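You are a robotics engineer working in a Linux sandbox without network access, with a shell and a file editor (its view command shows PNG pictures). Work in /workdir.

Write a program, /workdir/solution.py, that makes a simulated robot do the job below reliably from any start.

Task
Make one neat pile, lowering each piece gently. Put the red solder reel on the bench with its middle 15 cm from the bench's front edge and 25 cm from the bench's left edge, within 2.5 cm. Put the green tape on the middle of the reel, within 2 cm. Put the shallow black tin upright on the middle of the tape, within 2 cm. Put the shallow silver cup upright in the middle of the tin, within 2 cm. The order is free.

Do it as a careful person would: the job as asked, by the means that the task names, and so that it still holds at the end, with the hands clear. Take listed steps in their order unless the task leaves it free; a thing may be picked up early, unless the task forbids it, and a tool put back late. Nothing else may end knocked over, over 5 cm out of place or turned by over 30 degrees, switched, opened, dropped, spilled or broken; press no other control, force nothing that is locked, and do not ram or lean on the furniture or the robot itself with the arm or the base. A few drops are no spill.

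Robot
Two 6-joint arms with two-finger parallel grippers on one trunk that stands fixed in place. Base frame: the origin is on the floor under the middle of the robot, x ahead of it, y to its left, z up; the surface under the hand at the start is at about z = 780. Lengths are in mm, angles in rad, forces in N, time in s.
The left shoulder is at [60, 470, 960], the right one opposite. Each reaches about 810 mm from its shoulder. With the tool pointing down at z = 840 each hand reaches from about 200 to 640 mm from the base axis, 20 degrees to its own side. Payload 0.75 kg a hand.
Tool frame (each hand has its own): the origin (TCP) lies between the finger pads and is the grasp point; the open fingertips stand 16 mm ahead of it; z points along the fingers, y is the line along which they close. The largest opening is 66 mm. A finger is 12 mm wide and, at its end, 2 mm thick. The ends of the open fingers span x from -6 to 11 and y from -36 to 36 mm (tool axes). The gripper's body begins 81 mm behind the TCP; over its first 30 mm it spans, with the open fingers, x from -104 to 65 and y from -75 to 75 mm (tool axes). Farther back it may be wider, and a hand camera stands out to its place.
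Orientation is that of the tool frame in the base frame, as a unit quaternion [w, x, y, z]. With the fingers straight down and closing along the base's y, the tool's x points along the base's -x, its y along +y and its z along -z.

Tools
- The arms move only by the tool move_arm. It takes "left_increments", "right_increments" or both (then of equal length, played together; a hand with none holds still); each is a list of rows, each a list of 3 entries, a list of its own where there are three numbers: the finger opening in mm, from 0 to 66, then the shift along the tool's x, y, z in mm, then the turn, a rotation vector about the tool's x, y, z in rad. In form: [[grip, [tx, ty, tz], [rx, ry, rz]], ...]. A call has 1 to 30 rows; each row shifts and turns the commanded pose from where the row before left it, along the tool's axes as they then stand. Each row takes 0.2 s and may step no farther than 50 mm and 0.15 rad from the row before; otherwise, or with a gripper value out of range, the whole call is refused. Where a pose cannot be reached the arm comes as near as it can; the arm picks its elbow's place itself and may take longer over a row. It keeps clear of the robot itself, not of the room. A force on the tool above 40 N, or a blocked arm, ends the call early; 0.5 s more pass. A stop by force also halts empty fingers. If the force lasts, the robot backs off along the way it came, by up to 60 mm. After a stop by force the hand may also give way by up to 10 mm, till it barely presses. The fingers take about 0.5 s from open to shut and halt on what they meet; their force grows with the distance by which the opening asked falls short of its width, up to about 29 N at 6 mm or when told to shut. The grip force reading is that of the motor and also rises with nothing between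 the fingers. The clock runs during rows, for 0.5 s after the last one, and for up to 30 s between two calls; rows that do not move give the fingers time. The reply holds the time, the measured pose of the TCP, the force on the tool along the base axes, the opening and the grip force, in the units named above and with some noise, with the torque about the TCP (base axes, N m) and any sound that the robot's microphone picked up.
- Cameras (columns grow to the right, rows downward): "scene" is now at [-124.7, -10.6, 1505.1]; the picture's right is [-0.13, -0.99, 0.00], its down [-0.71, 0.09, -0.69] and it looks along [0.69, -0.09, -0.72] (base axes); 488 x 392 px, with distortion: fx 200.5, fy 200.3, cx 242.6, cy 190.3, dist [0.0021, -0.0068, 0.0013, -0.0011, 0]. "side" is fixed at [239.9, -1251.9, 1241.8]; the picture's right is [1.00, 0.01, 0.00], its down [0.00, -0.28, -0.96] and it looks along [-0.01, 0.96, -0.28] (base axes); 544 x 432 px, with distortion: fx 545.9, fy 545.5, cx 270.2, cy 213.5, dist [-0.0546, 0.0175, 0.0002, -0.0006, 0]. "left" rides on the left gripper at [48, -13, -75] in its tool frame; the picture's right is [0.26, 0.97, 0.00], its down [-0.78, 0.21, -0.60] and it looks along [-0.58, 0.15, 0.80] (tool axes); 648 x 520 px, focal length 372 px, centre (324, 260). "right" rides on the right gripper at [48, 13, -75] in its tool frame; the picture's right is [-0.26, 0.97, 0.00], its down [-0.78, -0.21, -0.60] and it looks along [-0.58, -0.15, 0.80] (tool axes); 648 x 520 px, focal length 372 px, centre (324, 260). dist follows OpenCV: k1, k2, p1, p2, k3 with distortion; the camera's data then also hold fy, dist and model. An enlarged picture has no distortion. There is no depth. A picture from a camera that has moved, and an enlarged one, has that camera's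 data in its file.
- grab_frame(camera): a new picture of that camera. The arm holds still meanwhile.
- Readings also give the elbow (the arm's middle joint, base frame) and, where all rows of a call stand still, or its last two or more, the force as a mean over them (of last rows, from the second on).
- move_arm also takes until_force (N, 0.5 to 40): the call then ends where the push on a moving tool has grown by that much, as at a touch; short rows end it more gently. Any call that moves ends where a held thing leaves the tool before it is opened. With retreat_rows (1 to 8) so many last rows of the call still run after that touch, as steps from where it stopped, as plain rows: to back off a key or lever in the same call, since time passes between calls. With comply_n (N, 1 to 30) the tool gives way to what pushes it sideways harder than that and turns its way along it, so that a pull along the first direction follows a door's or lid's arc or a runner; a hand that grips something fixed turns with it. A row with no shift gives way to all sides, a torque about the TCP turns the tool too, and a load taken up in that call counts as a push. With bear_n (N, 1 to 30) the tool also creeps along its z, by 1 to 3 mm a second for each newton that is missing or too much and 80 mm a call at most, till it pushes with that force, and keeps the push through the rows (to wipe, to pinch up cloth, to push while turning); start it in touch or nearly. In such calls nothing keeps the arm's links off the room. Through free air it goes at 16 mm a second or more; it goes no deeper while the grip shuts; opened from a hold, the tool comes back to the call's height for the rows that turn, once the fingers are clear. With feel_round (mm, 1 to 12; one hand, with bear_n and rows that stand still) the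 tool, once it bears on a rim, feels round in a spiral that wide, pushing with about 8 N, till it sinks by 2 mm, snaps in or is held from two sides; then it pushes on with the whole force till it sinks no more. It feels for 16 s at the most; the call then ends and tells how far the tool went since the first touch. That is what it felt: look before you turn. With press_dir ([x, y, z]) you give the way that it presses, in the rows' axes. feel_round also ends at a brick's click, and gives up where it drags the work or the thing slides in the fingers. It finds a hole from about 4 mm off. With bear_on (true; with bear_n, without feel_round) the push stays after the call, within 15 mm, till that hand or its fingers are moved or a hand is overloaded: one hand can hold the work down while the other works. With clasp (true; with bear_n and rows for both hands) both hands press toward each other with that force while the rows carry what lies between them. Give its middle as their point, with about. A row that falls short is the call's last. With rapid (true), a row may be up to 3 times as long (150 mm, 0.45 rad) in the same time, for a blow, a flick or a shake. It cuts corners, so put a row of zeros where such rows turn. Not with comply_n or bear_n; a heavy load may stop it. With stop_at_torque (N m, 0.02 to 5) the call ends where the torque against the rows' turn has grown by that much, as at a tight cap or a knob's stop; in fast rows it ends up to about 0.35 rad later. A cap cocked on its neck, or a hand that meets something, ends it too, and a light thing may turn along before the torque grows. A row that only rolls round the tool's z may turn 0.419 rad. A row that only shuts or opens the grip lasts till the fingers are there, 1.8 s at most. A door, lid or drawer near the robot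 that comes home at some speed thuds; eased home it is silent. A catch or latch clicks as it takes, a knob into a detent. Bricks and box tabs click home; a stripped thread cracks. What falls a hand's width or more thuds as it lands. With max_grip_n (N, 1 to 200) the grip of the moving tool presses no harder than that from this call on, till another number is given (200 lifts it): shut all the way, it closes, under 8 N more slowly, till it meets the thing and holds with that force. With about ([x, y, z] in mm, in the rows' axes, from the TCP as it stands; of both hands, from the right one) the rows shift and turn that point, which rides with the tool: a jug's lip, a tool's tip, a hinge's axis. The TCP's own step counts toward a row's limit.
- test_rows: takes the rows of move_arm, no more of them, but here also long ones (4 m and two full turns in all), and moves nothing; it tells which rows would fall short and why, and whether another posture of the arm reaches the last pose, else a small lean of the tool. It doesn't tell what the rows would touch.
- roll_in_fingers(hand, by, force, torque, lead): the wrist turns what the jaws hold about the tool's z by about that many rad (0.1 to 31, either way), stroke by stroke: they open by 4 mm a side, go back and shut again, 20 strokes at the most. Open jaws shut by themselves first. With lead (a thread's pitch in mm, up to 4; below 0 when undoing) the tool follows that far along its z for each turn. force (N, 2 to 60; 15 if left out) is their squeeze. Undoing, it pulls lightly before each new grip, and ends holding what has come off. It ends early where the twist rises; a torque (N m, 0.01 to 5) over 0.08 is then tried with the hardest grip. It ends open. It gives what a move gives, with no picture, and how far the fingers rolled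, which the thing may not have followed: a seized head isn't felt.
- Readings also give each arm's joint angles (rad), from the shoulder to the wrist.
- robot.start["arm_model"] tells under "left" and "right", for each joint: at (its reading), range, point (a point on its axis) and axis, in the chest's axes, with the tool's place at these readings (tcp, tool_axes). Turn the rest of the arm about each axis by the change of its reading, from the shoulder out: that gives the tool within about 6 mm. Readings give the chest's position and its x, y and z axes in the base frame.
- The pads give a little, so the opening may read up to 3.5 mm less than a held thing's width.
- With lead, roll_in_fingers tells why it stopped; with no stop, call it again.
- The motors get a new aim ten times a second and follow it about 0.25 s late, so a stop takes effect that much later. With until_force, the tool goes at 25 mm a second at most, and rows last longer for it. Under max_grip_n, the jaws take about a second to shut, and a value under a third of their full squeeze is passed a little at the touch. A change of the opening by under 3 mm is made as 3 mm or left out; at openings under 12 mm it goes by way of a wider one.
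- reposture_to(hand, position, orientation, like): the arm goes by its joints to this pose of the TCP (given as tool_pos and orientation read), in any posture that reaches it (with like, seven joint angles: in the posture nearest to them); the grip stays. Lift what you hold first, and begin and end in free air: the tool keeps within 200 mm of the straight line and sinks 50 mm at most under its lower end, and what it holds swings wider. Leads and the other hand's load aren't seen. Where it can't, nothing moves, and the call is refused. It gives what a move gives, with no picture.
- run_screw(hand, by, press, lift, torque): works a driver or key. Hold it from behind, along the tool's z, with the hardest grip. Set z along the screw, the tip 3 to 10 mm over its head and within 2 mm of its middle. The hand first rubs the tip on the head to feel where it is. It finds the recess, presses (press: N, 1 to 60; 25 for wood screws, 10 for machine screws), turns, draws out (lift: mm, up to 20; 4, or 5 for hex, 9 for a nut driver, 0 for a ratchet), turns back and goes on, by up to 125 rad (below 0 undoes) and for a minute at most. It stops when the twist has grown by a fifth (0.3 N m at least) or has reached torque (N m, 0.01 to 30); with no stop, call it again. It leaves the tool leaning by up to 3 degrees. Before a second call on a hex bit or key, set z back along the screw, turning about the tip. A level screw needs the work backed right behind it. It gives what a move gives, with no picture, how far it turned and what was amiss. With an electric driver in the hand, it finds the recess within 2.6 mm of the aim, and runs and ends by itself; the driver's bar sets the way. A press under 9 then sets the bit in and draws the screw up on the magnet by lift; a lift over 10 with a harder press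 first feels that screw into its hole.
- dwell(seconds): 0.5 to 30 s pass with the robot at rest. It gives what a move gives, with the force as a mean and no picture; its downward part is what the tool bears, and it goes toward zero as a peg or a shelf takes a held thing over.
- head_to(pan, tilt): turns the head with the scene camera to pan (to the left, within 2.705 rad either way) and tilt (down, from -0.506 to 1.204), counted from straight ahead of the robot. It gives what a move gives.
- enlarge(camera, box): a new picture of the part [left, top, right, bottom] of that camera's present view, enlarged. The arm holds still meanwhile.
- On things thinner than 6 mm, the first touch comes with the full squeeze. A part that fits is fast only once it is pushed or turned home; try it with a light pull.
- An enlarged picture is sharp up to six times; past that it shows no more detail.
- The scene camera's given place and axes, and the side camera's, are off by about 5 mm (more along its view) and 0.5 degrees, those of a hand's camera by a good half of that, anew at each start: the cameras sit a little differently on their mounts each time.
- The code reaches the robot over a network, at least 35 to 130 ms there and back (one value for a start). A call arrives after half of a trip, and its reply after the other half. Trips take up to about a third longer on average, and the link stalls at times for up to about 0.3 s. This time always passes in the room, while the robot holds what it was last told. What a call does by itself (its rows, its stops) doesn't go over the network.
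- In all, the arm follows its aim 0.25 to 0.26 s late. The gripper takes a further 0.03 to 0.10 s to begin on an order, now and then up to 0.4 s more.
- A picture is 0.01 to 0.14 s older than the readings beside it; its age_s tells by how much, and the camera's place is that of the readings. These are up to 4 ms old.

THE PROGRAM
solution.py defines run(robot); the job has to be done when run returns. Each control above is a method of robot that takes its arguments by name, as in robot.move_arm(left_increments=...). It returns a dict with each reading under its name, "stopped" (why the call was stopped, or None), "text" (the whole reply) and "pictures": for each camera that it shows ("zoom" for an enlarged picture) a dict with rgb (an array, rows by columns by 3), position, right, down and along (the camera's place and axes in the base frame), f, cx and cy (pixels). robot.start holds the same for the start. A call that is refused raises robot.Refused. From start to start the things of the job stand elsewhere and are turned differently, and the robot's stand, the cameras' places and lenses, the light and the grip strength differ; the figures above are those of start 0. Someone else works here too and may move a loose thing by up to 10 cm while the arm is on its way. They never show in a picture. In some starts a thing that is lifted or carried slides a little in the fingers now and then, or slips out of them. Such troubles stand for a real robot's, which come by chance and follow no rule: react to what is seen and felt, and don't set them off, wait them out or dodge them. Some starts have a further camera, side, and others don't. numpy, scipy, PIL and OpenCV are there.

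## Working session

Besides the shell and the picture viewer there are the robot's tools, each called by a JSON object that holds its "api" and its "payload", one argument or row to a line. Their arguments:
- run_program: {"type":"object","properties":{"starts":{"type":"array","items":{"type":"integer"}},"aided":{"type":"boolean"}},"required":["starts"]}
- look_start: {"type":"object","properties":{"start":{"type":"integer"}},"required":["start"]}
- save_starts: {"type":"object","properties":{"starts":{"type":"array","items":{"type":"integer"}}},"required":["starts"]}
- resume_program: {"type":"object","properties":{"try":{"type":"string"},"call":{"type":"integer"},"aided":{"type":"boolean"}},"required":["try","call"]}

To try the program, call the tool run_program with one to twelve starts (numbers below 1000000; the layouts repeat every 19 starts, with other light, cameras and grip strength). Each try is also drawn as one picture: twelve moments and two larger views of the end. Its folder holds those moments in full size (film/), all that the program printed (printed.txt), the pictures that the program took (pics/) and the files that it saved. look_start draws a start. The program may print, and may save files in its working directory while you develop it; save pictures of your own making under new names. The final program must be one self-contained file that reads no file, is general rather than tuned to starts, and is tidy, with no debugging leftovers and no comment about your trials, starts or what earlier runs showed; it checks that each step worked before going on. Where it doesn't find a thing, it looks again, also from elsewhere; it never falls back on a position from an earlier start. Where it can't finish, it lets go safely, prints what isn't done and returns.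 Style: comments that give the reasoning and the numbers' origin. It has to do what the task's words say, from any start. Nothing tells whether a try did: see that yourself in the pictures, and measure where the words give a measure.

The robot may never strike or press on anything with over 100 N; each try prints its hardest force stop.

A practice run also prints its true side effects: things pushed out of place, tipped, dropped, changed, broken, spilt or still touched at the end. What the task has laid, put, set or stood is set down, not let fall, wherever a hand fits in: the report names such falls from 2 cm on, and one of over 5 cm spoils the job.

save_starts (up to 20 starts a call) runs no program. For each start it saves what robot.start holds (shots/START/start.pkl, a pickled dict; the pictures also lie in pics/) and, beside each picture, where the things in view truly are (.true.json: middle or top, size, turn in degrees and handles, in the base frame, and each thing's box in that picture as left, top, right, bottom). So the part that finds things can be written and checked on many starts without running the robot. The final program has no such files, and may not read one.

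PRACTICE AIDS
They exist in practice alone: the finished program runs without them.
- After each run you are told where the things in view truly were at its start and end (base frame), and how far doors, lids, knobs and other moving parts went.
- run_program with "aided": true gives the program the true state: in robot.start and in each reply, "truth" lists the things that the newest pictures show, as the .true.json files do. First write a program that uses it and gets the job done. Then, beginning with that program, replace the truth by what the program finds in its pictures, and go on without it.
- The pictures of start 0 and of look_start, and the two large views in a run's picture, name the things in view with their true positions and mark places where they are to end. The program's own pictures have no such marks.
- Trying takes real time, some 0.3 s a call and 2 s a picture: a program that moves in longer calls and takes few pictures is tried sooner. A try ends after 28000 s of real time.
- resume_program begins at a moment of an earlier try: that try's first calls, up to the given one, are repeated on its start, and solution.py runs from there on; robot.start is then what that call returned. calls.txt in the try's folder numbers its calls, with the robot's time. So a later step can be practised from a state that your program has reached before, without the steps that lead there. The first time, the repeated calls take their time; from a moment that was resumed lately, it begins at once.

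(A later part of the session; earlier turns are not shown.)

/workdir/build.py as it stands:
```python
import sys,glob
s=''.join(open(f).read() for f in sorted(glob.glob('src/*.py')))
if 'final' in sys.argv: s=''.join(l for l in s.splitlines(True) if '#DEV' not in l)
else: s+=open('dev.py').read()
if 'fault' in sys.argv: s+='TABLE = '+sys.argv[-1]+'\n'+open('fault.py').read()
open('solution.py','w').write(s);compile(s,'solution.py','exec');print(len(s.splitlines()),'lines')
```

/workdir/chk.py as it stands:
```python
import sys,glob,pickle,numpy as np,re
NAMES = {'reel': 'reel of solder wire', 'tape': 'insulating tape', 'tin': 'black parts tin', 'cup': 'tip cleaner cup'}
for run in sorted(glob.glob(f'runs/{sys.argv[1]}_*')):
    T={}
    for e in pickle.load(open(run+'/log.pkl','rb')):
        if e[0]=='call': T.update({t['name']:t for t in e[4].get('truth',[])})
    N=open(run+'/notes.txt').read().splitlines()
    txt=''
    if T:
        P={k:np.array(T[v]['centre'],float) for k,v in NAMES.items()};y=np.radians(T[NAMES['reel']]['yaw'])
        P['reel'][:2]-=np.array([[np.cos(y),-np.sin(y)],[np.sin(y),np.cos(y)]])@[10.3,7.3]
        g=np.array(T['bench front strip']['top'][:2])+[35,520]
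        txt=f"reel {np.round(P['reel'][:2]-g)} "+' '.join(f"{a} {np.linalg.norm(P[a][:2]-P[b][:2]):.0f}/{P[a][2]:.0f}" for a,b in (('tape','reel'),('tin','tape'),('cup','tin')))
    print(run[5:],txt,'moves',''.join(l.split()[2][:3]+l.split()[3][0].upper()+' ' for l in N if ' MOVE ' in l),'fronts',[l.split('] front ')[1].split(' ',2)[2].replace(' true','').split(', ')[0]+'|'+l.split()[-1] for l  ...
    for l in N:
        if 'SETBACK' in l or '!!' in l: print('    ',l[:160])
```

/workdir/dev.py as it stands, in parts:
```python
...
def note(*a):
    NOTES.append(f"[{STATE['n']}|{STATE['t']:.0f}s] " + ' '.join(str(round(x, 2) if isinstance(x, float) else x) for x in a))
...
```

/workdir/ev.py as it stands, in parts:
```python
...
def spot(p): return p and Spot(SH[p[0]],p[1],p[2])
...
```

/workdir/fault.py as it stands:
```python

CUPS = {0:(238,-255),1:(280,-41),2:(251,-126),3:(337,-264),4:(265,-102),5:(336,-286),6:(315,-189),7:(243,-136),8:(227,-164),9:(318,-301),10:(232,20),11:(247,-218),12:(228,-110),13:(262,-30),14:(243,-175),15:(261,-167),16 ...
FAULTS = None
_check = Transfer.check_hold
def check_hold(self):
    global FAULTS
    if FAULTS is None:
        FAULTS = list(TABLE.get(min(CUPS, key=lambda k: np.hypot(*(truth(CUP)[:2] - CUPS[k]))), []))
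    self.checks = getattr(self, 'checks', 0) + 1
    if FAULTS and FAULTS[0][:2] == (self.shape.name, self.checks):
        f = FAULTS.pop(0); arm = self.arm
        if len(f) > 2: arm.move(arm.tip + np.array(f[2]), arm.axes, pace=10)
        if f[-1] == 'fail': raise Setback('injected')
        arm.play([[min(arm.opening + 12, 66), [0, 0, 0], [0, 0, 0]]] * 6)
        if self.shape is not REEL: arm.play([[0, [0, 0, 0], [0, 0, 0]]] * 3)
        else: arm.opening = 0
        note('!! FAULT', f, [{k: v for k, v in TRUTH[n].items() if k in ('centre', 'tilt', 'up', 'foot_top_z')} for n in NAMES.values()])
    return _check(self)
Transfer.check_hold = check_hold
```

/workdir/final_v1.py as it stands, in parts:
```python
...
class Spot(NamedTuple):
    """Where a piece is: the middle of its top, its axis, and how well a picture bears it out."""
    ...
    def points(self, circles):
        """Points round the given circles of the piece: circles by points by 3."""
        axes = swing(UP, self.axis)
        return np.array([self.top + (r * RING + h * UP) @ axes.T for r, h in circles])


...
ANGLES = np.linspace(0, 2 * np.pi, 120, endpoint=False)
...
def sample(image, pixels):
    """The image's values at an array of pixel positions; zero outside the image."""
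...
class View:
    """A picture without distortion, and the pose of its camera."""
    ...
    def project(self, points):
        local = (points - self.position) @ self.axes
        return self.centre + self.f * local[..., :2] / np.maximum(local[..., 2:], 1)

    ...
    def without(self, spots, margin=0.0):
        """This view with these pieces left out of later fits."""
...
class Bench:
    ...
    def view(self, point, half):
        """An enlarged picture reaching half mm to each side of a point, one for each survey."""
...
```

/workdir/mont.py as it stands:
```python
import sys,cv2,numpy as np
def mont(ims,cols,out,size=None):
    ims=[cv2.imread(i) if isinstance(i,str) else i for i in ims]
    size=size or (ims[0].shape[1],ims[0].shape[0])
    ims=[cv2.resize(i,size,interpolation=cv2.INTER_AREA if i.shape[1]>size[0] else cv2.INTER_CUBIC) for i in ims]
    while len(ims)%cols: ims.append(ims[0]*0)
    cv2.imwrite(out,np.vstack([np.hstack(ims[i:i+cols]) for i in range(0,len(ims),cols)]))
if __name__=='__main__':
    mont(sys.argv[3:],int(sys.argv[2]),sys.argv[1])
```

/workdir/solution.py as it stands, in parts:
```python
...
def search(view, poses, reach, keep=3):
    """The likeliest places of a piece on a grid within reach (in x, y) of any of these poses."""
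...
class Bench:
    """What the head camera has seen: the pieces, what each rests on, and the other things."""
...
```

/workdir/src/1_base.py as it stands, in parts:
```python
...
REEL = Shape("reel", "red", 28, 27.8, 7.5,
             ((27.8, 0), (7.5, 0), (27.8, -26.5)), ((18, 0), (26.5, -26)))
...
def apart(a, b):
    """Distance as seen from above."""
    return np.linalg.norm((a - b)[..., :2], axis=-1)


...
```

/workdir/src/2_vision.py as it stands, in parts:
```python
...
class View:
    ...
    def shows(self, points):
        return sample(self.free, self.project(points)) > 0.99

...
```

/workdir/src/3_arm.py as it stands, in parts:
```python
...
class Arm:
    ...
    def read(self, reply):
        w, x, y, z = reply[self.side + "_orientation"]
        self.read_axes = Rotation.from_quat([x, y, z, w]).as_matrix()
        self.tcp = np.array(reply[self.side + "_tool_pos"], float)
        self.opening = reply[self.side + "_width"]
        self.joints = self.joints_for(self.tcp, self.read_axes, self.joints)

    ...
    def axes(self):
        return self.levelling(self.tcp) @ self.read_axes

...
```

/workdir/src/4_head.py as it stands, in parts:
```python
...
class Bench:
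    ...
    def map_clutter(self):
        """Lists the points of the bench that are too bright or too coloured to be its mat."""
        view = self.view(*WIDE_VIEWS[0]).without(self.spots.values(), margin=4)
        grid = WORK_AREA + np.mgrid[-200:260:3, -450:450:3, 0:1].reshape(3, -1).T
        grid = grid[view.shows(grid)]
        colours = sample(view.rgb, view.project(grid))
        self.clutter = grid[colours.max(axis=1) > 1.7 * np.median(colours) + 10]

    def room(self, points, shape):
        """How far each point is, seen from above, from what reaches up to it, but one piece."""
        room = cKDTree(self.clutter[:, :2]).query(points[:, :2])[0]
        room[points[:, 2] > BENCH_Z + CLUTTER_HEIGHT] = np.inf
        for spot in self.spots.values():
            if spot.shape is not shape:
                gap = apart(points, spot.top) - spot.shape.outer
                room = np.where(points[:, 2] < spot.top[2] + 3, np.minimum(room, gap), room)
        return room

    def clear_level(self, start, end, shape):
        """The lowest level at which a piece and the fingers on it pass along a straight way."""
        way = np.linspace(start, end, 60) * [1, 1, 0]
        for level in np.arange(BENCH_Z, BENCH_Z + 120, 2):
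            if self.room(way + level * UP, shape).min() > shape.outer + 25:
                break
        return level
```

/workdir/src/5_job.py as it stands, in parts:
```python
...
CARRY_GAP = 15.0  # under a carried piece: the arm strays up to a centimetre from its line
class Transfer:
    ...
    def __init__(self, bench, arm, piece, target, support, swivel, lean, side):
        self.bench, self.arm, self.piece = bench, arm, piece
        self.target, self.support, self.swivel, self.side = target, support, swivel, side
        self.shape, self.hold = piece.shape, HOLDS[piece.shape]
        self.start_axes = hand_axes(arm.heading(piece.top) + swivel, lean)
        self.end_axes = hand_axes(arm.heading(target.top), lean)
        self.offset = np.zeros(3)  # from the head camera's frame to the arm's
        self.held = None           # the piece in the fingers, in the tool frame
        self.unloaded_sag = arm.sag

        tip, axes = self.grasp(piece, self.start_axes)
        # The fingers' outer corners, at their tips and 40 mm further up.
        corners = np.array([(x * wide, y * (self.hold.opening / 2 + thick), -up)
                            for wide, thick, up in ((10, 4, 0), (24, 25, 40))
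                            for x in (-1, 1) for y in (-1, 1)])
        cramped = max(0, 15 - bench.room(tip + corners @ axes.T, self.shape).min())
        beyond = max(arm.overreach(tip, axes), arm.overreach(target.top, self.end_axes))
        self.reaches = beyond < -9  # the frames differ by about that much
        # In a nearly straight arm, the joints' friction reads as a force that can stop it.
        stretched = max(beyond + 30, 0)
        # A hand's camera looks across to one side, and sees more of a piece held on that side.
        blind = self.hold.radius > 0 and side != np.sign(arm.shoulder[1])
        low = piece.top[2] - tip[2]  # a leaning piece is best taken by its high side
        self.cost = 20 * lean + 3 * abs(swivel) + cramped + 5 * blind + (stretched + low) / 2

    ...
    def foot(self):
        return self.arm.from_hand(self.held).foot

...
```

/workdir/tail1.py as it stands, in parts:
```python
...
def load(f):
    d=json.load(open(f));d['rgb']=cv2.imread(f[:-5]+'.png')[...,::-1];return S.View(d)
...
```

```bash
cd /workdir && cat > tail2.py <<'E'
import glob,json,cv2,numpy as np,pickle
import final_v1 as S
data=[]
for run in sorted(glob.glob('runs/*/log.pkl')):
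    try: L=pickle.load(open(run,'rb'))
    except Exception as e: continue
    T={};n=0
    for e in L:
        if e[0]=='call': T.update({t['name']:t for t in e[4].get('truth',[])})
        elif e[0]=='find' and isinstance(e[2],dict) and e[2]['f']>1000 and e[6] and e[6][0]=='reel' and 'reel of solder wire' in T:
            d=e[2];data.append((run.split('/')[1],e[1],d,e[6],T['reel of solder wire']['yaw']))
print(len(data));pickle.dump(data,open('tails.pkl','wb'))
E
python3 tail2.py
cat > tail3.py <<'E'
import cv2,numpy as np,pickle,sys
import final_v1 as S
def unpack(d):
    v=S.View.__new__(S.View);v.rgb=cv2.imdecode(d['png'],1).astype(np.float32);v.free=cv2.imdecode(d['free'],0).astype(np.float32)/255
    v.position,v.axes,v.f,v.centre=d['position'],d['axes'],d['f'],d['centre'];return v
out=[]
for run,n,d,(nm,top,axis),yaw in pickle.load(open('tails.pkl','rb')):
    reel=S.Spot(S.REEL,top);view=unpack(d).without([reel])
    grey=view.rgb.min(axis=2)
    thin=cv2.morphologyEx(grey,cv2.MORPH_TOPHAT,np.ones((5,5)))/np.median(grey)
    rays=reel.points([(r,-6) for r in range(28,63,2)])
    s=S.sample(S.maximum_filter(thin,5)*view.free,view.project(rays))
    sc=np.minimum(s,0.6).mean(axis=0)
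    i=sc.argmax();err=(np.degrees(S.ANGLES[i])-yaw-41+180)%360-180
    far=np.abs((np.arange(120)-i+60)%120-60)>6
    out.append((run,n,yaw,round(err),round(float(sc[i]),2),round(float(sc[far].max()),2),round(top[2])))
e=np.array([o[3] for o in out]);print(len(e),np.percentile(e,[0,2,10,50,90,98,100]))
print(np.percentile([o[4] for o in out],[0,2,10,50,90]),np.percentile([o[5] for o in out],[10,50,90,98,100]))
for o in out:
    if abs(o[3])>10 or o[4]<1.25*o[5]: print(o)
E
python3 tail3.py | head -70
```

```text
Traceback (most recent call last):
  File "/workdir/tail2.py", line 9, in <module>
    if e[0]=='call': T.update({t['name']:t for t in e[4].get('truth',[])})
       ~^^^
KeyError: 0
Traceback (most recent call last):
  File "/workdir/tail3.py", line 7, in <module>
    for run,n,d,(nm,top,axis),yaw in pickle.load(open('tails.pkl','rb')):
                                                 ~~~~^^^^^^^^^^^^^^^^^^
FileNotFoundError: [Errno 2] No such file or directory: 'tails.pkl'
```

```bash
cd /workdir && sed -i 's/    for e in L:/    for e in L:\n        if not isinstance(e,tuple): continue/' tail2.py && python3 tail2.py && python3 tail3.py | head -70
```

```text
424
424 [-168.   -152.08   -4.     -1.      1.      2.    147.  ]
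[0.11 0.13 0.21 0.44 0.48] [0.12 0.14 0.19 0.21 0.35]
('006_start0', 135, 1.0, -165, 0.14, 0.13, 809)
('006_start0', 174, 1.0, -129, 0.13, 0.13, 809)
('006_start7', 126, -97.0, -67, 0.12, 0.11, 812)
('006_start7', 164, -97.0, -1, 0.15, 0.14, 809)
('008_start9', 171, 4.0, -144, 0.16, 0.13, 806)
('008_start9', 219, 4.0, -144, 0.16, 0.15, 807)
('009_start17', 158, -94.0, -1, 0.17, 0.15, 808)
('009_start17', 199, -94.0, -1, 0.17, 0.14, 808)
('009_start31', 164, -16.0, -148, 0.13, 0.11, 809)
('009_start31', 214, -17.0, -147, 0.13, 0.12, 809)
('010_start19', 185, 0.0, -167, 0.14, 0.14, 808)
('010_start19', 215, 0.0, -128, 0.14, 0.14, 808)
('010_start19', 247, 0.0, -71, 0.13, 0.12, 808)
('010_start19', 286, 0.0, -167, 0.13, 0.12, 808)
('010_start19', 640, 3.0, -167, 0.14, 0.13, 807)
('010_start22', 149, -98.0, -60, 0.12, 0.12, 808)
('010_start23', 155, -98.0, 78, 0.11, 0.1, 808)
('010_start23', 192, -128.0, 147, 0.17, 0.1, 813)
('010_start23', 228, -128.0, 147, 0.16, 0.1, 814)
('010_start26', 184, -97.0, -1, 0.13, 0.12, 810)
('011_start19', 174, 2.0, -157, 0.14, 0.12, 807)
('011_start19', 205, 2.0, -151, 0.14, 0.12, 807)
('011_start19', 251, 2.0, -157, 0.14, 0.12, 808)
('013_start19', 167, 1.0, -168, 0.14, 0.13, 808)
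('013_start19', 222, 1.0, -168, 0.13, 0.12, 807)
('014_start38', 155, 2.0, 2, 0.18, 0.16, 810)
('014_start45', 189, -96.0, -68, 0.16, 0.16, 808)
('015_start38', 160, 1.0, -153, 0.14, 0.13, 810)
('015_start38', 192, 1.0, 0, 0.17, 0.15, 810)
('015_start38', 234, 1.0, 0, 0.17, 0.14, 810)
('015_start38', 308, 1.0, 0, 0.17, 0.15, 810)
```

```bash
cd /workdir && cat >> tail3.py <<'E'
print('early');E=[o for o in out if o[1]<120];print(len(E),np.percentile([o[3] for o in E],[0,2,50,98,100]),np.percentile([o[4] for o in E],[0,2,10,50,90]),np.percentile([o[5] for o in E],[10,50,90,98,100]))
print(sorted(E,key=lambda o:o[4])[:8]);print(sorted(E,key=lambda o:-o[5])[:5]);print(sorted(set(int(o[2]//20*20) for o in E)))
E
python3 tail3.py | tail -5; cat src/4_head.py | sed -n 1,130p | grep -n "clutter\|def " ; grep -n "def carry" -A22 src/5_job.py
```

```text
early
219 [-4. -4. -1.  2.  2.] [0.3  0.33 0.37 0.46 0.49] [0.12 0.15 0.19 0.22 0.35]
[('006_start7', 95, -97.0, -1, 0.3, 0.13, 811), ('010_start22', 109, -98.0, 0, 0.3, 0.13, 808), ('014_start38', 117, 2.0, 2, 0.3, 0.16, 810), ('015_start42', 116, -98.0, -3, 0.31, 0.13, 807), ('006_start4', 94, -98.0, 0, 0.33, 0.13, 810), ('008_start5', 17, 170.0, -1, 0.33, 0.22, 805), ('008_start5', 28, 170.0, -1, 0.33, 0.22, 805), ('008_start5', 36, 170.0, -1, 0.33, 0.22, 805)]
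[('011_start15', 83, -106.0, -4, 0.48, 0.35, 811), ('009_start18', 32, -158.0, -3, 0.47, 0.26, 815), ('009_start18', 17, -158.0, -3, 0.47, 0.25, 816), ('014_start45', 71, -96.0, -2, 0.47, 0.23, 815), ('008_start5', 17, 170.0, -1, 0.33, 0.22, 805)]
[-180, -160, -140, -120, -100, -20, 0, 20, 60, 80, 100, 160]
15:    def __init__(self, robot):
19:        self.spots, self.under, self.views, self.clutter = {}, {}, [], np.zeros((0, 3))
21:    def view(self, point, half):
34:    def look_closely(self, guess, found, reach, loose_z, loose_tilt):
41:    def sightings(self, shape, found):
56:    def locate(self, shape, found):
65:    def survey(self):
75:        self.map_clutter()
77:    def enter(self, spot):
96:    def loose_pieces(self):
102:    def on_top_of(self, piece):
111:    def way_out(self, piece):
118:    def map_clutter(self):
124:        self.clutter = grid[colours.max(axis=1) > 1.7 * np.median(colours) + 10]
126:    def room(self, points, shape):
128:        room = cKDTree(self.clutter[:, :2]).query(points[:, :2])[0]
144:    def carry(self, end):
145-        """Takes the piece to over a point of the head's frame, no higher than need be.
146-
147-        It stays low for as long as the way is free, so that a slip would do no harm.
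148-        """
149-        way = np.linspace(self.foot - self.offset, end, 20)
150-        levels = np.array([self.bench.clear_level(*leg, self.shape) for leg in zip(way, way[1:])])
151-        rise = np.argmax(levels == levels.max())
152-        level = self.foot[2] - self.offset[2] - CARRY_GAP
153-        for first, last in ((0, rise), (rise, len(levels))):
154-            if first == last:
155-                continue
156-            needed = levels[first:last].max()
157-            start, stop = (np.append(way[i, :2], max(level, needed) + CARRY_GAP) + self.offset
158-                           for i in (first, last))
159-            if needed > level + 5:
160-                self.arm.move(*self.pose_for(start, self.arm.axes), pace=15)
161-            self.arm.move(*self.pose_for(stop), pace=20)
162-            level = max(level, needed)
163-
164-    def lower(self, foot, start, end):
165-        """Lowers the piece in small steps from one height over a point to another.
166-
--
455:    def carry_out(self, transfer):
456-        try:
457-            transfer.run()
458-            self.finished.append(transfer)
459-        except Setback as setback:
460-            print(f"Starting over with the {transfer.shape.name}: {setback}.")
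461-            note('SETBACK', setback, 'true', truth(transfer.shape))  #DEV
462-            self.failed.append(transfer)
463-            for _ in range(3):
464-                with contextlib.suppress(Setback):  # the piece may slip on its way back, too
465-                    return transfer.give_up(self.free_place)
466-            transfer.arm.set_grip(transfer.hold.release)
467-
468-    def work(self):
469-        for rounds_left in reversed(range(ROUNDS)):
470-            try:
471-                self.park()
472-                self.bench.survey()
473-                if self.goal is None:
474-                    self.measure_goal()
475-                if not self.left_to_do():
476-                    print("The pile stands at its place.")
477-                    return
```

```bash
cd /workdir && cp -r src src_v1 && python3 - <<'E'
def sub(f,a,b):
    s=open(f).read();assert s.count(a)==1,(f,a,s.count(a));open(f,'w').write(s.replace(a,b))
h='src/4_head.py';j='src/5_job.py'
sub(h,"""        self.spots, self.under, self.views, self.clutter = {}, {}, [], np.zeros((0, 3))
""","""        self.spots, self.under, self.views = {}, {}, []
        self.clutter = self.wire = np.zeros((0, 3))
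""")
sub(h,"""        self.map_clutter()
""","""        self.map_clutter()
        self.map_wire()
""")
sub(h,"""    def room(self, points, shape):
""",'''    def map_wire(self):
        """Lists points along the loose end of the reel's wire, where that shows.

        It is a thin bright line 6 mm under the reel's top, out to 62 mm from its axis, and so
        stiff that a finger coming down on it tips the reel.
        """
        self.wire = np.zeros((0, 3))
        if reel := self.spots.get(REEL):
            view = self.view(reel.top, 150).without(self.spots.values())
            white = view.rgb.min(axis=2) + 1
            thin = cv2.morphologyEx(white, cv2.MORPH_TOPHAT, np.ones((5, 5))) / np.median(white)
            thin = np.minimum(maximum_filter(thin, 5), 0.6) * view.free  # a glint counts no more
            rays = reel.points([(radius, -6) for radius in range(28, 63, 2)])
            scores = sample(thin, view.project(rays)).mean(axis=0)
            if scores.max() > 0.25:  # the wire scores 0.3 or more, the mat's weave up to 0.2
                self.wire = rays[:, scores.argmax()]
            note('wire', float(np.degrees(ANGLES[scores.argmax()])), float(scores.max()))  #DEV

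    def wire_room(self, points):
        """How far each point is, seen from above, from the wire, if that reaches up to it."""
        reaches = points[:, 2:] < self.wire[:, 2] + 3
        return apart(points[:, None], self.wire).min(axis=1, where=reaches, initial=np.inf)

    def room(self, points, shape):
''')
sub(h,"""                room = np.where(points[:, 2] < spot.top[2] + 3, np.minimum(room, gap), room)
        return room
""","""                room = np.where(points[:, 2] < spot.top[2] + 3, np.minimum(room, gap), room)
        return room if shape is REEL else np.minimum(room, self.wire_room(points))
""")
sub(j,"""        # The fingers' outer corners, at their tips and 40 mm further up.
        corners = np.array([(x * wide, y * (self.hold.opening / 2 + thick), -up)
                            for wide, thick, up in ((10, 4, 0), (24, 25, 40))
                            for x in (-1, 1) for y in (-1, 1)])
        cramped = max(0, 15 - bench.room(tip + corners @ axes.T, self.shape).min())
""","""        # The fingers' backs, at their tips and 40 mm further up.
        backs = tip + np.array([(x * wide, y * (self.hold.opening / 2 + thick), -up)
                                for wide, thick, up in ((10, 4, 0), (24, 25, 40))
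                                for x in (-1, 0, 1) for y in (-1, 1)]) @ axes.T
        cramped = max(0, 15 - min(*bench.room(backs, self.shape), *bench.wire_room(backs)))
""")
sub(j,"""        levels = np.array([self.bench.clear_level(*leg, self.shape) for leg in zip(way, way[1:])])
        rise = np.argmax(levels == levels.max())
        level = self.foot[2] - self.offset[2] - CARRY_GAP
        for first, last in ((0, rise), (rise, len(levels))):
            if first == last:
                continue
            needed = levels[first:last].max()
            start, stop""","""        levels = np.maximum.accumulate([self.bench.clear_level(*leg, self.shape)
                                        for leg in zip(way, way[1:])])
        rises = [0, *np.flatnonzero(np.diff(levels)) + 1, len(levels)]
        level = self.foot[2] - self.offset[2] - CARRY_GAP
        for first, last in zip(rises, rises[1:]):
            needed = levels[first]
            note('  leg', first, last, needed)  #DEV
            start, stop""")
E
python3 build.py && diff <(cat src_v1/*.py) <(cat src/*.py) | head -100
```

```text
1304 lines
618c618,619
<         self.spots, self.under, self.views, self.clutter = {}, {}, [], np.zeros((0, 3))
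---
>         self.spots, self.under, self.views = {}, {}, []
>         self.clutter = self.wire = np.zeros((0, 3))
674a676
>         self.map_wire()
724a727,749
>     def map_wire(self):
>         """Lists points along the loose end of the reel's wire, where that shows.
> 
>         It is a thin bright line 6 mm under the reel's top, out to 62 mm from its axis, and so
>         stiff that a finger coming down on it tips the reel.
>         """
>         self.wire = np.zeros((0, 3))
>         if reel := self.spots.get(REEL):
>             view = self.view(reel.top, 150).without(self.spots.values())
>             white = view.rgb.min(axis=2) + 1
>             thin = cv2.morphologyEx(white, cv2.MORPH_TOPHAT, np.ones((5, 5))) / np.median(white)
>             thin = np.minimum(maximum_filter(thin, 5), 0.6) * view.free  # a glint counts no more
>             rays = reel.points([(radius, -6) for radius in range(28, 63, 2)])
>             scores = sample(thin, view.project(rays)).mean(axis=0)
>             if scores.max() > 0.25:  # the wire scores 0.3 or more, the mat's weave up to 0.2
>                 self.wire = rays[:, scores.argmax()]
>             note('wire', float(np.degrees(ANGLES[scores.argmax()])), float(scores.max()))  #DEV
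> 
>     def wire_room(self, points):
>         """How far each point is, seen from above, from the wire, if that reaches up to it."""
>         reaches = points[:, 2:] < self.wire[:, 2] + 3
>         return apart(points[:, None], self.wire).min(axis=1, where=reaches, initial=np.inf)
> 
733c758
<         return room
---
>         return room if shape is REEL else np.minimum(room, self.wire_room(points))
779,783c804,808
<         # The fingers' outer corners, at their tips and 40 mm further up.
<         corners = np.array([(x * wide, y * (self.hold.opening / 2 + thick), -up)
<                             for wide, thick, up in ((10, 4, 0), (24, 25, 40))
<                             for x in (-1, 1) for y in (-1, 1)])
<         cramped = max(0, 15 - bench.room(tip + corners @ axes.T, self.shape).min())
---
>         # The fingers' backs, at their tips and 40 mm further up.
>         backs = tip + np.array([(x * wide, y * (self.hold.opening / 2 + thick), -up)
>                                 for wide, thick, up in ((10, 4, 0), (24, 25, 40))
>                                 for x in (-1, 0, 1) for y in (-1, 1)]) @ axes.T
>         cramped = max(0, 15 - min(*bench.room(backs, self.shape), *bench.wire_room(backs)))
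891,892c916,918
<         levels = np.array([self.bench.clear_level(*leg, self.shape) for leg in zip(way, way[1:])])
<         rise = np.argmax(levels == levels.max())
---
>         levels = np.maximum.accumulate([self.bench.clear_level(*leg, self.shape)
>                                         for leg in zip(way, way[1:])])
>         rises = [0, *np.flatnonzero(np.diff(levels)) + 1, len(levels)]
894,897c920,922
<         for first, last in ((0, rise), (rise, len(levels))):
<             if first == last:
<                 continue
<             needed = levels[first:last].max()
---
>         for first, last in zip(rises, rises[1:]):
>             needed = levels[first]
>             note('  leg', first, last, needed)  #DEV
```

{"api": "run_program", "payload": {
  "starts": [107,111,113,106],
  "aided": true
}}

```text
start 107: the program ran to its end; ended at 314 s after 215 calls; force stops 0; side effects: none; picture: runs/019_start107/film.png
truly, at the start (base frame, mm): reel of solder wire middle [335.0, 82.0, 794.0], turned -5.0 degrees; bench front strip top [315.0, -600.0, 780.0], turned -90.0 degrees; insulating tape middle [235.0, 34.0, 789.0], turned 116.0 degrees; black parts tin middle [310.0, -270.0, 791.0], turned 24.0 degrees; tip cleaner cup middle [228.0, -110.0, 791.0], turned 76.0 degrees; sponge middle [460.0, 90.0, 796.0]; dusting brush middle [487.0, -110.0, 788.0], turned -89.0 degrees; pliers middle [497.0, -339.0, 788.0], turned -106.0 degrees; mug middle [625.0, 105.0, 827.0], turned 110.0 degrees; blown glass fuse middle [620.0, -50.0, 783.0], turned -50.0 degrees; bulged brown capacitor middle [648.0, -6.0, 789.0], turned -130.0 degrees; flux brush middle [585.0, -350.0, 788.0], turned -77.0 degrees; dark blue capacitor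 middle [642.0, -105.0, 788.0], turned 25.0 degrees; small blue capacitor middle [657.0, -74.0, 786.0], turned -30.0 degrees; ceramic fuse middle [612.0, -150.0, 783.0], turned -90.0 degrees; block battery middle [635.0, -215.0, 804.0], turned -55.0 degrees
truly, at the end (base frame, mm): reel of solder wire middle [360.0, -75.0, 794.0], turned -16.0 degrees; bench front strip top [315.0, -600.0, 780.0], turned -90.0 degrees; insulating tape middle [350.0, -76.0, 817.0], turned 98.0 degrees; black parts tin middle [347.0, -73.0, 838.0], turned 38.0 degrees; tip cleaner cup middle [346.0, -72.0, 842.0], turned 136.0 degrees; green penlight cell middle [490.0, -520.0, 787.0], turned -66.0 degrees; white penlight cell middle [498.0, -582.0, 787.0], turned -138.0 degrees; pliers middle [497.0, -339.0, 788.0], turned -106.0 degrees; cross screwdriver middle [575.0, -565.0, 795.0], turned -107.0 degrees; sponge middle [460.0, 90.0, 796.0]; flux brush middle [585.0, -350.0, 788.0], turned -77.0 degrees; desk fan vanes middle [728.0, -400.0, 1045.0], turned to 0.0 degrees (shut 0.0, open 180.0); green timing board middle [530.0, -760.0, 785.0], turned -90.0 degrees; desk fan speed dial middle [700.0, -400.0, 827.0], turned to 0.0 degrees (shut 0.0, open 120.0); mug middle [625.0, 105.0, 827.0], turned 110.0 degrees
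truly, parts that move: desk fan vanes turns from 0 (shut) to 180 (open) degrees: 0 at the start, 0 to 0 on the way, 0 at the end; desk fan speed dial turns from 0 (shut) to 120 (open) degrees: 0 at the start, 0 to 0 on the way, 0 at the end; top drawer chest drawer slides from 0 (shut) to 315 (open) mm: 0 at the start, 0 to 0 on the way, 0 at the end
The pile stands at its place.

start 111: the program ran to its end; ended at 306 s after 211 calls; force stops 0; side effects: none; picture: runs/019_start111/film.png
truly, at the start (base frame, mm): reel of solder wire middle [400.0, 11.0, 794.0], turned -85.0 degrees; bench front strip top [365.0, -600.0, 780.0], turned -90.0 degrees; insulating tape middle [284.0, 53.0, 789.0], turned 167.0 degrees; black parts tin middle [423.0, -231.0, 791.0], turned -176.0 degrees; tip cleaner cup middle [301.0, -125.0, 791.0], turned -178.0 degrees; pliers middle [547.0, -339.0, 788.0], turned -106.0 degrees; sponge middle [510.0, 90.0, 796.0]; flux brush middle [635.0, -350.0, 788.0], turned -77.0 degrees; green penlight cell middle [540.0, -520.0, 787.0], turned -66.0 degrees; dusting brush middle [537.0, -110.0, 788.0], turned -89.0 degrees; block battery middle [685.0, -215.0, 804.0], turned -55.0 degrees; desk fan vanes middle [778.0, -400.0, 1045.0], turned to 0.0 degrees (shut 0.0, open 180.0); white penlight cell middle [548.0, -582.0, 787.0], turned -138.0 degrees; cross screwdriver middle [625.0, -565.0, 795.0], turned -107.0 degrees; desk fan speed dial middle [750.0, -400.0, 827.0], turned to 0.0 degrees (shut 0.0, open 120.0); ceramic fuse middle [662.0, -150.0, 783.0], turned -90.0 degrees
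truly, at the end (base frame, mm): reel of solder wire middle [408.0, -91.0, 794.0], turned -90.0 degrees; bench front strip top [365.0, -600.0, 780.0], turned -90.0 degrees; insulating tape middle [400.0, -79.0, 817.0], turned 149.0 degrees; black parts tin middle [395.0, -76.0, 838.0], turned -158.0 degrees; tip cleaner cup middle [394.0, -77.0, 842.0], turned 178.0 degrees; green penlight cell middle [540.0, -520.0, 787.0], turned -66.0 degrees; white penlight cell middle [548.0, -582.0, 787.0], turned -138.0 degrees; pliers middle [547.0, -339.0, 788.0], turned -106.0 degrees; sponge middle [510.0, 90.0, 796.0]; cross screwdriver middle [625.0, -565.0, 795.0], turned -107.0 degrees; flux brush middle [635.0, -350.0, 788.0], turned -77.0 degrees; green timing board middle [580.0, -760.0, 785.0], turned -90.0 degrees
truly, parts that move: desk fan vanes turns from 0 (shut) to 180 (open) degrees: 0 at the start, 0 to 0 on the way, 0 at the end; desk fan speed dial turns from 0 (shut) to 120 (open) degrees: 0 at the start, 0 to 0 on the way, 0 at the end; top drawer chest drawer slides from 0 (shut) to 315 (open) mm: 0 at the start, 0 to 0 on the way, 0 at the end
Starting over with the reel: the reel is not where it was seen.
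The pile stands at its place.

start 113: the program ran to its end; ended at 384 s after 265 calls; force stops 0; side effects: none; picture: runs/019_start113/film.png
truly, at the start (base frame, mm): reel of solder wire middle [398.0, 24.0, 794.0], turned -159.0 degrees; bench front strip top [315.0, -550.0, 780.0], turned -90.0 degrees; insulating tape middle [269.0, 118.0, 789.0], turned -87.0 degrees; black parts tin middle [400.0, -222.0, 791.0], turned 177.0 degrees; tip cleaner cup middle [240.0, -195.0, 791.0], turned 26.0 degrees; pliers middle [497.0, -289.0, 788.0], turned -106.0 degrees; sponge middle [460.0, 140.0, 796.0]; flux brush middle [585.0, -300.0, 788.0], turned -77.0 degrees; dusting brush middle [487.0, -60.0, 788.0], turned -89.0 degrees; block battery middle [635.0, -165.0, 804.0], turned -55.0 degrees; green penlight cell middle [490.0, -470.0, 787.0], turned -66.0 degrees; desk fan vanes middle [728.0, -350.0, 1045.0], turned to 0.0 degrees (shut 0.0, open 180.0); mug middle [625.0, 155.0, 827.0], turned 110.0 degrees; big black capacitor middle [652.0, -94.0, 791.0], turned -70.0 degrees; desk fan speed dial middle [700.0, -350.0, 827.0], turned to 0.0 degrees (shut 0.0, open 120.0); glass fuse middle [616.0, -50.0, 783.0], turned -70.0 degrees
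truly, at the end (base frame, mm): reel of solder wire middle [344.0, -37.0, 794.0], turned -147.0 degrees; bench front strip top [315.0, -550.0, 780.0], turned -90.0 degrees; insulating tape middle [349.0, -28.0, 817.0], turned -134.0 degrees; black parts tin middle [346.0, -25.0, 838.0], turned -162.0 degrees; tip cleaner cup middle [346.0, -26.0, 842.0], turned 70.0 degrees; green penlight cell middle [490.0, -470.0, 787.0], turned -66.0 degrees; white penlight cell middle [498.0, -532.0, 787.0], turned -138.0 degrees; sponge middle [460.0, 140.0, 796.0]; cross screwdriver middle [575.0, -515.0, 795.0], turned -107.0 degrees; pliers middle [497.0, -289.0, 788.0], turned -106.0 degrees; green timing board middle [530.0, -710.0, 785.0], turned -90.0 degrees; flux brush middle [585.0, -300.0, 788.0], turned -77.0 degrees; mug middle [625.0, 155.0, 827.0], turned 110.0 degrees; desk fan vanes middle [728.0, -350.0, 1045.0], turned to 0.0 degrees (shut 0.0, open 180.0); desk fan speed dial middle [700.0, -350.0, 827.0], turned to 0.0 degrees (shut 0.0, open 120.0)
truly, parts that move: desk fan vanes turns from 0 (shut) to 180 (open) degrees: 0 at the start, 0 to 0 on the way, 0 at the end; desk fan speed dial turns from 0 (shut) to 120 (open) degrees: 0 at the start, 0 to 0 on the way, 0 at the end; top drawer chest drawer slides from 0 (shut) to 315 (open) mm: 0 at the start, 0 to 0 on the way, 0 at the end; second drawer chest drawer slides from 0 (shut) to 315 (open) mm: 0 at the start, 0 to 0 on the way, 0 at the end
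Starting over with the tape: the reel is not where it was seen.
The pile stands at its place.

start 106: the program ran to its end; ended at 320 s after 210 calls; force stops 0; side effects: none; picture: runs/019_start106/film.png
truly, at the start (base frame, mm): reel of solder wire middle [272.0, 120.0, 794.0], turned 98.0 degrees; bench front strip top [315.0, -550.0, 780.0], turned -90.0 degrees; insulating tape middle [245.0, 5.0, 789.0], turned 43.0 degrees; black parts tin middle [373.0, -172.0, 791.0], turned -102.0 degrees; tip cleaner cup middle [247.0, -218.0, 791.0], turned -91.0 degrees; sponge middle [460.0, 140.0, 796.0]; dusting brush middle [487.0, -60.0, 788.0], turned -89.0 degrees; pliers middle [497.0, -289.0, 788.0], turned -106.0 degrees; mug middle [625.0, 155.0, 827.0], turned 110.0 degrees; green penlight cell middle [490.0, -470.0, 787.0], turned -66.0 degrees; blown glass fuse middle [620.0, 0.0, 783.0], turned -50.0 degrees; flux brush middle [585.0, -300.0, 788.0], turned -77.0 degrees; bulged brown capacitor middle [648.0, 44.0, 789.0], turned -130.0 degrees; desk fan vanes middle [728.0, -350.0, 1045.0], turned to 0.0 degrees (shut 0.0, open 180.0); dark blue capacitor middle [642.0, -55.0, 788.0], turned 25.0 degrees; small blue capacitor middle [657.0, -24.0, 786.0], turned -30.0 degrees
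truly, at the end (base frame, mm): reel of solder wire middle [337.0, -21.0, 794.0], turned 95.0 degrees; bench front strip top [315.0, -550.0, 780.0], turned -90.0 degrees; insulating tape middle [346.0, -28.0, 817.0], turned 77.0 degrees; black parts tin middle [343.0, -27.0, 838.0], turned -91.0 degrees; tip cleaner cup middle [343.0, -27.0, 842.0], turned -43.0 degrees; green penlight cell middle [490.0, -470.0, 787.0], turned -66.0 degrees; white penlight cell middle [498.0, -532.0, 787.0], turned -138.0 degrees; sponge middle [460.0, 140.0, 796.0]; cross screwdriver middle [575.0, -515.0, 795.0], turned -107.0 degrees; pliers middle [497.0, -289.0, 788.0], turned -106.0 degrees; green timing board middle [530.0, -710.0, 785.0], turned -90.0 degrees; flux brush middle [585.0, -300.0, 788.0], turned -77.0 degrees; mug middle [625.0, 155.0, 827.0], turned 110.0 degrees; desk fan vanes middle [728.0, -350.0, 1045.0], turned to 0.0 degrees (shut 0.0, open 180.0); desk fan speed dial middle [700.0, -350.0, 827.0], turned to 0.0 degrees (shut 0.0, open 120.0)
truly, parts that move: desk fan vanes turns from 0 (shut) to 180 (open) degrees: 0 at the start, 0 to 0 on the way, 0 at the end; desk fan speed dial turns from 0 (shut) to 120 (open) degrees: 0 at the start, 0 to 0 on the way, 0 at the end; top drawer chest drawer slides from 0 (shut) to 315 (open) mm: 0 at the start, 0 to 0 on the way, 0 at the end; second drawer chest drawer slides from 0 (shut) to 315 (open) mm: 0 at the start, 0 to 0 on the way, 0 at the end
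The pile stands at its place.
```

```bash
cd /workdir && python3 chk.py 019 | cut -c1-200; for s in 107 111 113 106; do echo == $s; grep -h "MOVE\|wire\| leg\|SETBACK" runs/019_start$s/notes.txt | cut -c1-130; done; grep -n -B12 -A8 SETBACK runs/019_start113/notes.txt | cut -c1-170;  grep -n -B8 -A6 SETBACK runs/019_start111/notes.txt | cut -c1-170
```

```text
019_start106 reel [-5. -1.] tape 3/817 tin 3/838 cup 0/842 moves reeL tapR tinR cupR  fronts ['(51|45.0', '(40|47.0', '(41|45.0', '(54|47.0', '(49|45.0']
019_start107 reel [-2.  1.] tape 4/817 tin 4/838 cup 1/842 moves reeR tapR tinR cupR  fronts ['(21|28.0', '(44|35.0', '(32|28.0', '(41|35.0']
019_start111 reel [ 1. -1.] tape 2/817 tin 6/838 cup 1/842 moves reeR reeL tapR tinR cupR  fronts ['(36|34.0', '(56|51.0', '(33|34.0']
     [38|68s] SETBACK the reel is not where it was seen true [379.7  66.5 780. ]
019_start113 reel [-1.  5.] tape 3/817 tin 4/838 cup 1/842 moves reeL tapL reeL tapL tinR cupR  fronts ['(46|40.0', '(73|69.0', '(34|40.0', '(67|69.0']
     [86|137s] SETBACK the reel is not where it was seen true [269. 118. 780.]
== 107
[17|14s] wire 36.0 0.45
[33|60s] wire 36.0 0.45
[41|72s] wire 36.0 0.45
[42|72s] MOVE reel right swivel 0.0 lean 0.3 side -1 cost 14.5 rank 0 to [347.  -73.3 780. ]
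[58|99s]   leg 0 19 780.0
[80|128s] wire 24.0 0.43
[93|128s] MOVE tape right swivel 0.0 lean 0.0 side 1 cost 12.0 rank 12 to [350.7 -71.3 808. ]
[112|159s]   leg 0 8 780.0
[113|162s]   leg 8 19 812.0
[132|187s] wire 252.0 0.18
[133|187s] MOVE tin right swivel 0.0 lean 0.0 side -1 cost 7.5 rank 0 to [352.  -67.7 827. ]
[149|213s]   leg 0 10 780.0
[150|217s]   leg 10 19 830.0
[170|246s] wire 243.0 0.18
[171|246s] MOVE cup right swivel -1.2 lean 0.0 side -1 cost 10.85 rank 0 to [350.2 -65.2 830.5]
[187|273s]   leg 0 4 816.0
[189|281s]   leg 4 19 852.0
[215|312s] wire 261.0 0.19
== 111
[17|14s] wire 315.0 0.45
[33|56s] wire 315.0 0.45
[34|56s] MOVE reel right swivel 0.4 lean 0.2 side -1 cost 15.76 rank 0 to [393.2 -74.  780. ]
[38|68s] SETBACK the reel is not where it was seen true [379.7  66.5 780. ]
[48|78s] wire 315.0 0.45
[49|78s] MOVE reel left swivel 0.0 lean 0.4 side -1 cost 16.5 rank 0 to [393.2 -74.  780. ]
[62|98s]   leg 0 19 780.0
[83|126s] wire 309.0 0.46
[84|126s] MOVE tape right swivel 0.0 lean 0.1 side -1 cost 9.0 rank 0 to [395.  -73.6 808. ]
[102|153s]   leg 0 10 780.0
[103|156s]   leg 10 19 812.0
[123|183s] wire 312.0 0.27
[124|183s] MOVE tin right swivel 0.0 lean 0.0 side -1 cost 7.5 rank 0 to [394.2 -72.6 827. ]
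[141|209s]   leg 0 6 780.0
[143|213s]   leg 6 7 806.0
[145|216s]   leg 7 19 830.0
[165|244s] wire 240.0 0.12
[166|244s] MOVE cup right swivel 0.0 lean 0.0 side -1 cost 7.25 rank 0 to [393.2 -70.6 830.5]
[183|270s]   leg 0 2 780.0
[184|272s]   leg 2 19 852.0
[211|304s] wire 240.0 0.13
== 113
[17|13s] wire 240.0 0.45
[33|59s] wire 240.0 0.45
[41|72s] wire 240.0 0.45
[42|72s] MOVE reel left swivel -0.4 lean 0.1 side -1 cost 11.7 rank 0 to [346.9 -24.7 780. ]
[58|99s]   leg 0 19 780.0
[79|125s] wire 255.0 0.46
[82|125s] MOVE tape left swivel 0.4 lean 0.1 side 1 cost 10.2 rank 2 to [346.8 -26.6 808. ]
[86|137s] SETBACK the reel is not where it was seen true [269. 118. 780.]
[96|146s] wire 255.0 0.48
[97|146s] MOVE reel left swivel 0.0 lean 0.1 side -1 cost 10.5 rank 0 to [346.9 -24.7 780. ]
[110|168s]   leg 0 19 816.0
[132|198s] wire 252.0 0.45
[137|198s] MOVE tape left swivel 0.8 lean 0.1 side 1 cost 11.4 rank 4 to [348.3 -26.4 808. ]
[153|225s]   leg 0 9 780.0
[154|230s]   leg 9 16 812.0
[156|233s]   leg 16 19 816.0
[175|258s] wire 255.0 0.48
[176|258s] MOVE tin right swivel 0.0 lean 0.0 side -1 cost 7.5 rank 0 to [348.8 -29.  827. ]
[192|284s]   leg 0 8 780.0
[194|288s]   leg 8 10 816.0
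[196|292s]   leg 10 19 830.0
[214|316s] wire 252.0 0.49
[219|316s] MOVE cup right swivel -0.8 lean 0.0 side -1 cost 9.65 rank 4 to [350.7 -27.  830.5]
[235|341s]   leg 0 8 780.0
[236|346s]   leg 8 9 806.0
[238|349s]   leg 9 10 816.0
[240|351s]   leg 10 19 852.0
[265|381s] wire 252.0 0.48
== 106
[17|13s] wire 138.0 0.47
[33|57s] wire 138.0 0.47
[41|71s] wire 138.0 0.47
[49|84s] wire 138.0 0.47
[50|84s] MOVE reel left swivel 0.0 lean 0.1 side -1 cost 10.5 rank 0 to [339.9 -28.9 780. ]
[64|105s]   leg 0 19 816.0
[86|136s] wire 135.0 0.4
[87|136s] MOVE tape right swivel -0.8 lean 0.0 side -1 cost 9.4 rank 0 to [341.4 -32.  808. ]
[103|162s]   leg 0 19 816.0
[122|190s] wire 135.0 0.4
[123|190s] MOVE tin right swivel 0.0 lean 0.0 side -1 cost 7.5 rank 0 to [342.6 -30.6 827. ]
[140|217s]   leg 0 6 780.0
[141|220s]   leg 6 19 830.0
[160|247s] wire 135.0 0.4
[162|247s] MOVE cup right swivel -0.8 lean 0.0 side -1 cost 9.65 rank 1 to [339.4 -29.1 830.5]
[178|273s]   leg 0 10 816.0
[180|280s]   leg 10 19 852.0
[210|318s] wire 135.0 0.4
40-[64|108s]   lower 2.5 [0.1 0.6 2.6] true [347. -24. 782.]
41-[65|109s]   lower 0.0 [-0.3  1.4  0.6] true [346. -24. 780.]
42-[66|110s]   lower -2.5 [-0.2 -0.6  0.4] true [346. -25. 780.]
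43-[67|112s]   lower -5.0 [-0.  -0.7  0.3] true [346. -25. 780.]
44-[72|119s]   let go 65.9 [ 0.4  0.2 15. ] None 0.85 [ 1.2 -0.2  2.9] true [348. -26. 780.] [ 400. -222.  780.]
45-[79|125s] survey reel [346.8 -26.6 808. ] dz 17 tilt 0.2 fit 0.87 on None true [348. -26. 780.]
46-[79|125s] survey tape [266.6 120.3 799. ] dz 18 tilt 0.3 fit 0.91 on None true [269. 118. 780.]
47-[79|125s] survey tin [ 400.1 -227.1  802. ] dz 11 tilt 0.4 fit 0.73 on None true [ 400. -222.  780.]
48-[79|125s] survey cup [ 236.9 -199.4  802. ] dz 17 tilt 0.3 fit 0.74 on None true [ 240. -195.  780.]
49-[79|125s] wire 255.0 0.46
50-[82|125s] MOVE tape left swivel 0.4 lean 0.1 side 1 cost 10.2 rank 2 to [346.8 -26.6 808. ]
51-[84|135s]   sight reel [1.3 1.6 2.5] tilt 0.1 fit 0.84
52:[86|137s] SETBACK the reel is not where it was seen true [269. 118. 780.]
53-[96|146s] survey reel [330.7  65.7 808. ] dz 17 tilt 0.4 fit 0.89 on None true [331.8  65.  780. ]
54-[96|146s] survey tape [266.6 120.3 799. ] dz 17 tilt 0.3 fit 0.92 on None true [269. 118. 780.]
55-[96|146s] survey tin [ 400.1 -227.1  802. ] dz 11 tilt 0.4 fit 0.74 on None true [ 400. -222.  780.]
56-[96|146s] survey cup [ 236.9 -199.4  802. ] dz 17 tilt 0.4 fit 0.74 on None true [ 240. -195.  780.]
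57-[96|146s] wire 255.0 0.48
58-[97|146s] MOVE reel left swivel 0.0 lean 0.1 side -1 cost 10.5 rank 0 to [346.9 -24.7 780. ]
59-[99|156s]   sight reel [ 1.8 -0.4  2. ] tilt 0.2 fit 0.87
60-[101|158s]   sight reel [-0.3 -0.3 -0.3] tilt 0.1 fit 0.88
12-[32|56s] survey reel [386.5  26.7 808. ] dz 2 tilt 0.2 fit 0.83 on None true [391.8  20.6 780. ]
13-[32|56s] survey tape [279.4  59.4 799. ] dz 1 tilt 0.3 fit 0.93 on None true [284.  53. 780.]
14-[32|56s] survey tin [ 417.8 -223.2  802. ] dz -2 tilt 0.1 fit 0.76 on None true [ 423. -231.  780.]
15-[32|56s] survey cup [ 296.1 -117.8  802. ] dz 1 tilt 0.2 fit 0.7 on None true [ 301. -125.  780.]
16-[33|56s] wire 315.0 0.45
17-[33|56s] goal [393.2 -74.  780. ] [-0.  57.3  0. ] true (400.0, -80.0)
18-[34|56s] MOVE reel right swivel 0.4 lean 0.2 side -1 cost 15.76 rank 0 to [393.2 -74.  780. ]
19-[36|66s]   sight reel [ 2.  -6.4  2.8] tilt 1.2 fit 0.87
20:[38|68s] SETBACK the reel is not where it was seen true [379.7  66.5 780. ]
21-[48|78s] survey reel [370.9  88.  808. ] dz 1 tilt 0.1 fit 0.88 on None true [375.7  81.5 780. ]
22-[48|78s] survey tape [279.4  59.4 799. ] dz 1 tilt 0.2 fit 0.93 on None true [284.  53. 780.]
23-[48|78s] survey tin [ 417.8 -223.2  802. ] dz -2 tilt 0.1 fit 0.75 on None true [ 423. -231.  780.]
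24-[48|78s] survey cup [ 296.1 -117.8  802. ] dz 1 tilt 0.1 fit 0.7 on None true [ 301. -125.  780.]
25-[48|78s] wire 315.0 0.45
26-[49|78s] MOVE reel left swivel 0.0 lean 0.4 side -1 cost 16.5 rank 0 to [393.2 -74.  780. ]
```

```bash
cd /workdir && cat > clut.py <<'E'
import sys,glob,json,re,cv2,numpy as np,importlib.util
import solution as S
from mont import mont
def load(f):
    d=json.load(open(f));d['rgb']=cv2.imread(f[:-5]+'.png')[...,::-1];return S.View(d)
SH={s.name:s for s in S.PILE}
def cases(run):
    N=open(run+'/notes.txt').read().splitlines();spots={};out=[]
    wides=[f for f in sorted(glob.glob(run+'/pics/*_zoom.json')) if json.load(open(f))['f']<560]
    return N,wides
ims=[]
for run in sys.argv[1:]:
    run='runs/'+run;N,wides=cases(run)
    b=S.Bench.__new__(S.Bench);b.spots={}
    for l in N:
        m=re.search(r'survey (\w+) \[([^\]]+)\]',l)
        if m and SH[m[1]] not in b.spots: b.spots[SH[m[1]]]=S.Spot(SH[m[1]],np.array(m[2].split(),float))
    v=load(wides[0]);b.view=lambda *a:v;b.map_clutter()
    im=cv2.resize(np.clip(v.rgb[...,::-1]*1.3,0,255).astype(np.uint8),None,fx=2.5,fy=2.5,interpolation=cv2.INTER_CUBIC)
    for p in (v.project(b.clutter)+.5)*2.5: cv2.circle(im,tuple(int(x) for x in p),1,(255,0,255),-1)
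    ims.append(im[200:760,100:1100])
mont(ims,2,'pics/clut.png',(750,420))
E
python3 clut.py 019_start106 019_start107 019_start111 019_start113
```

```text
(no output)
```

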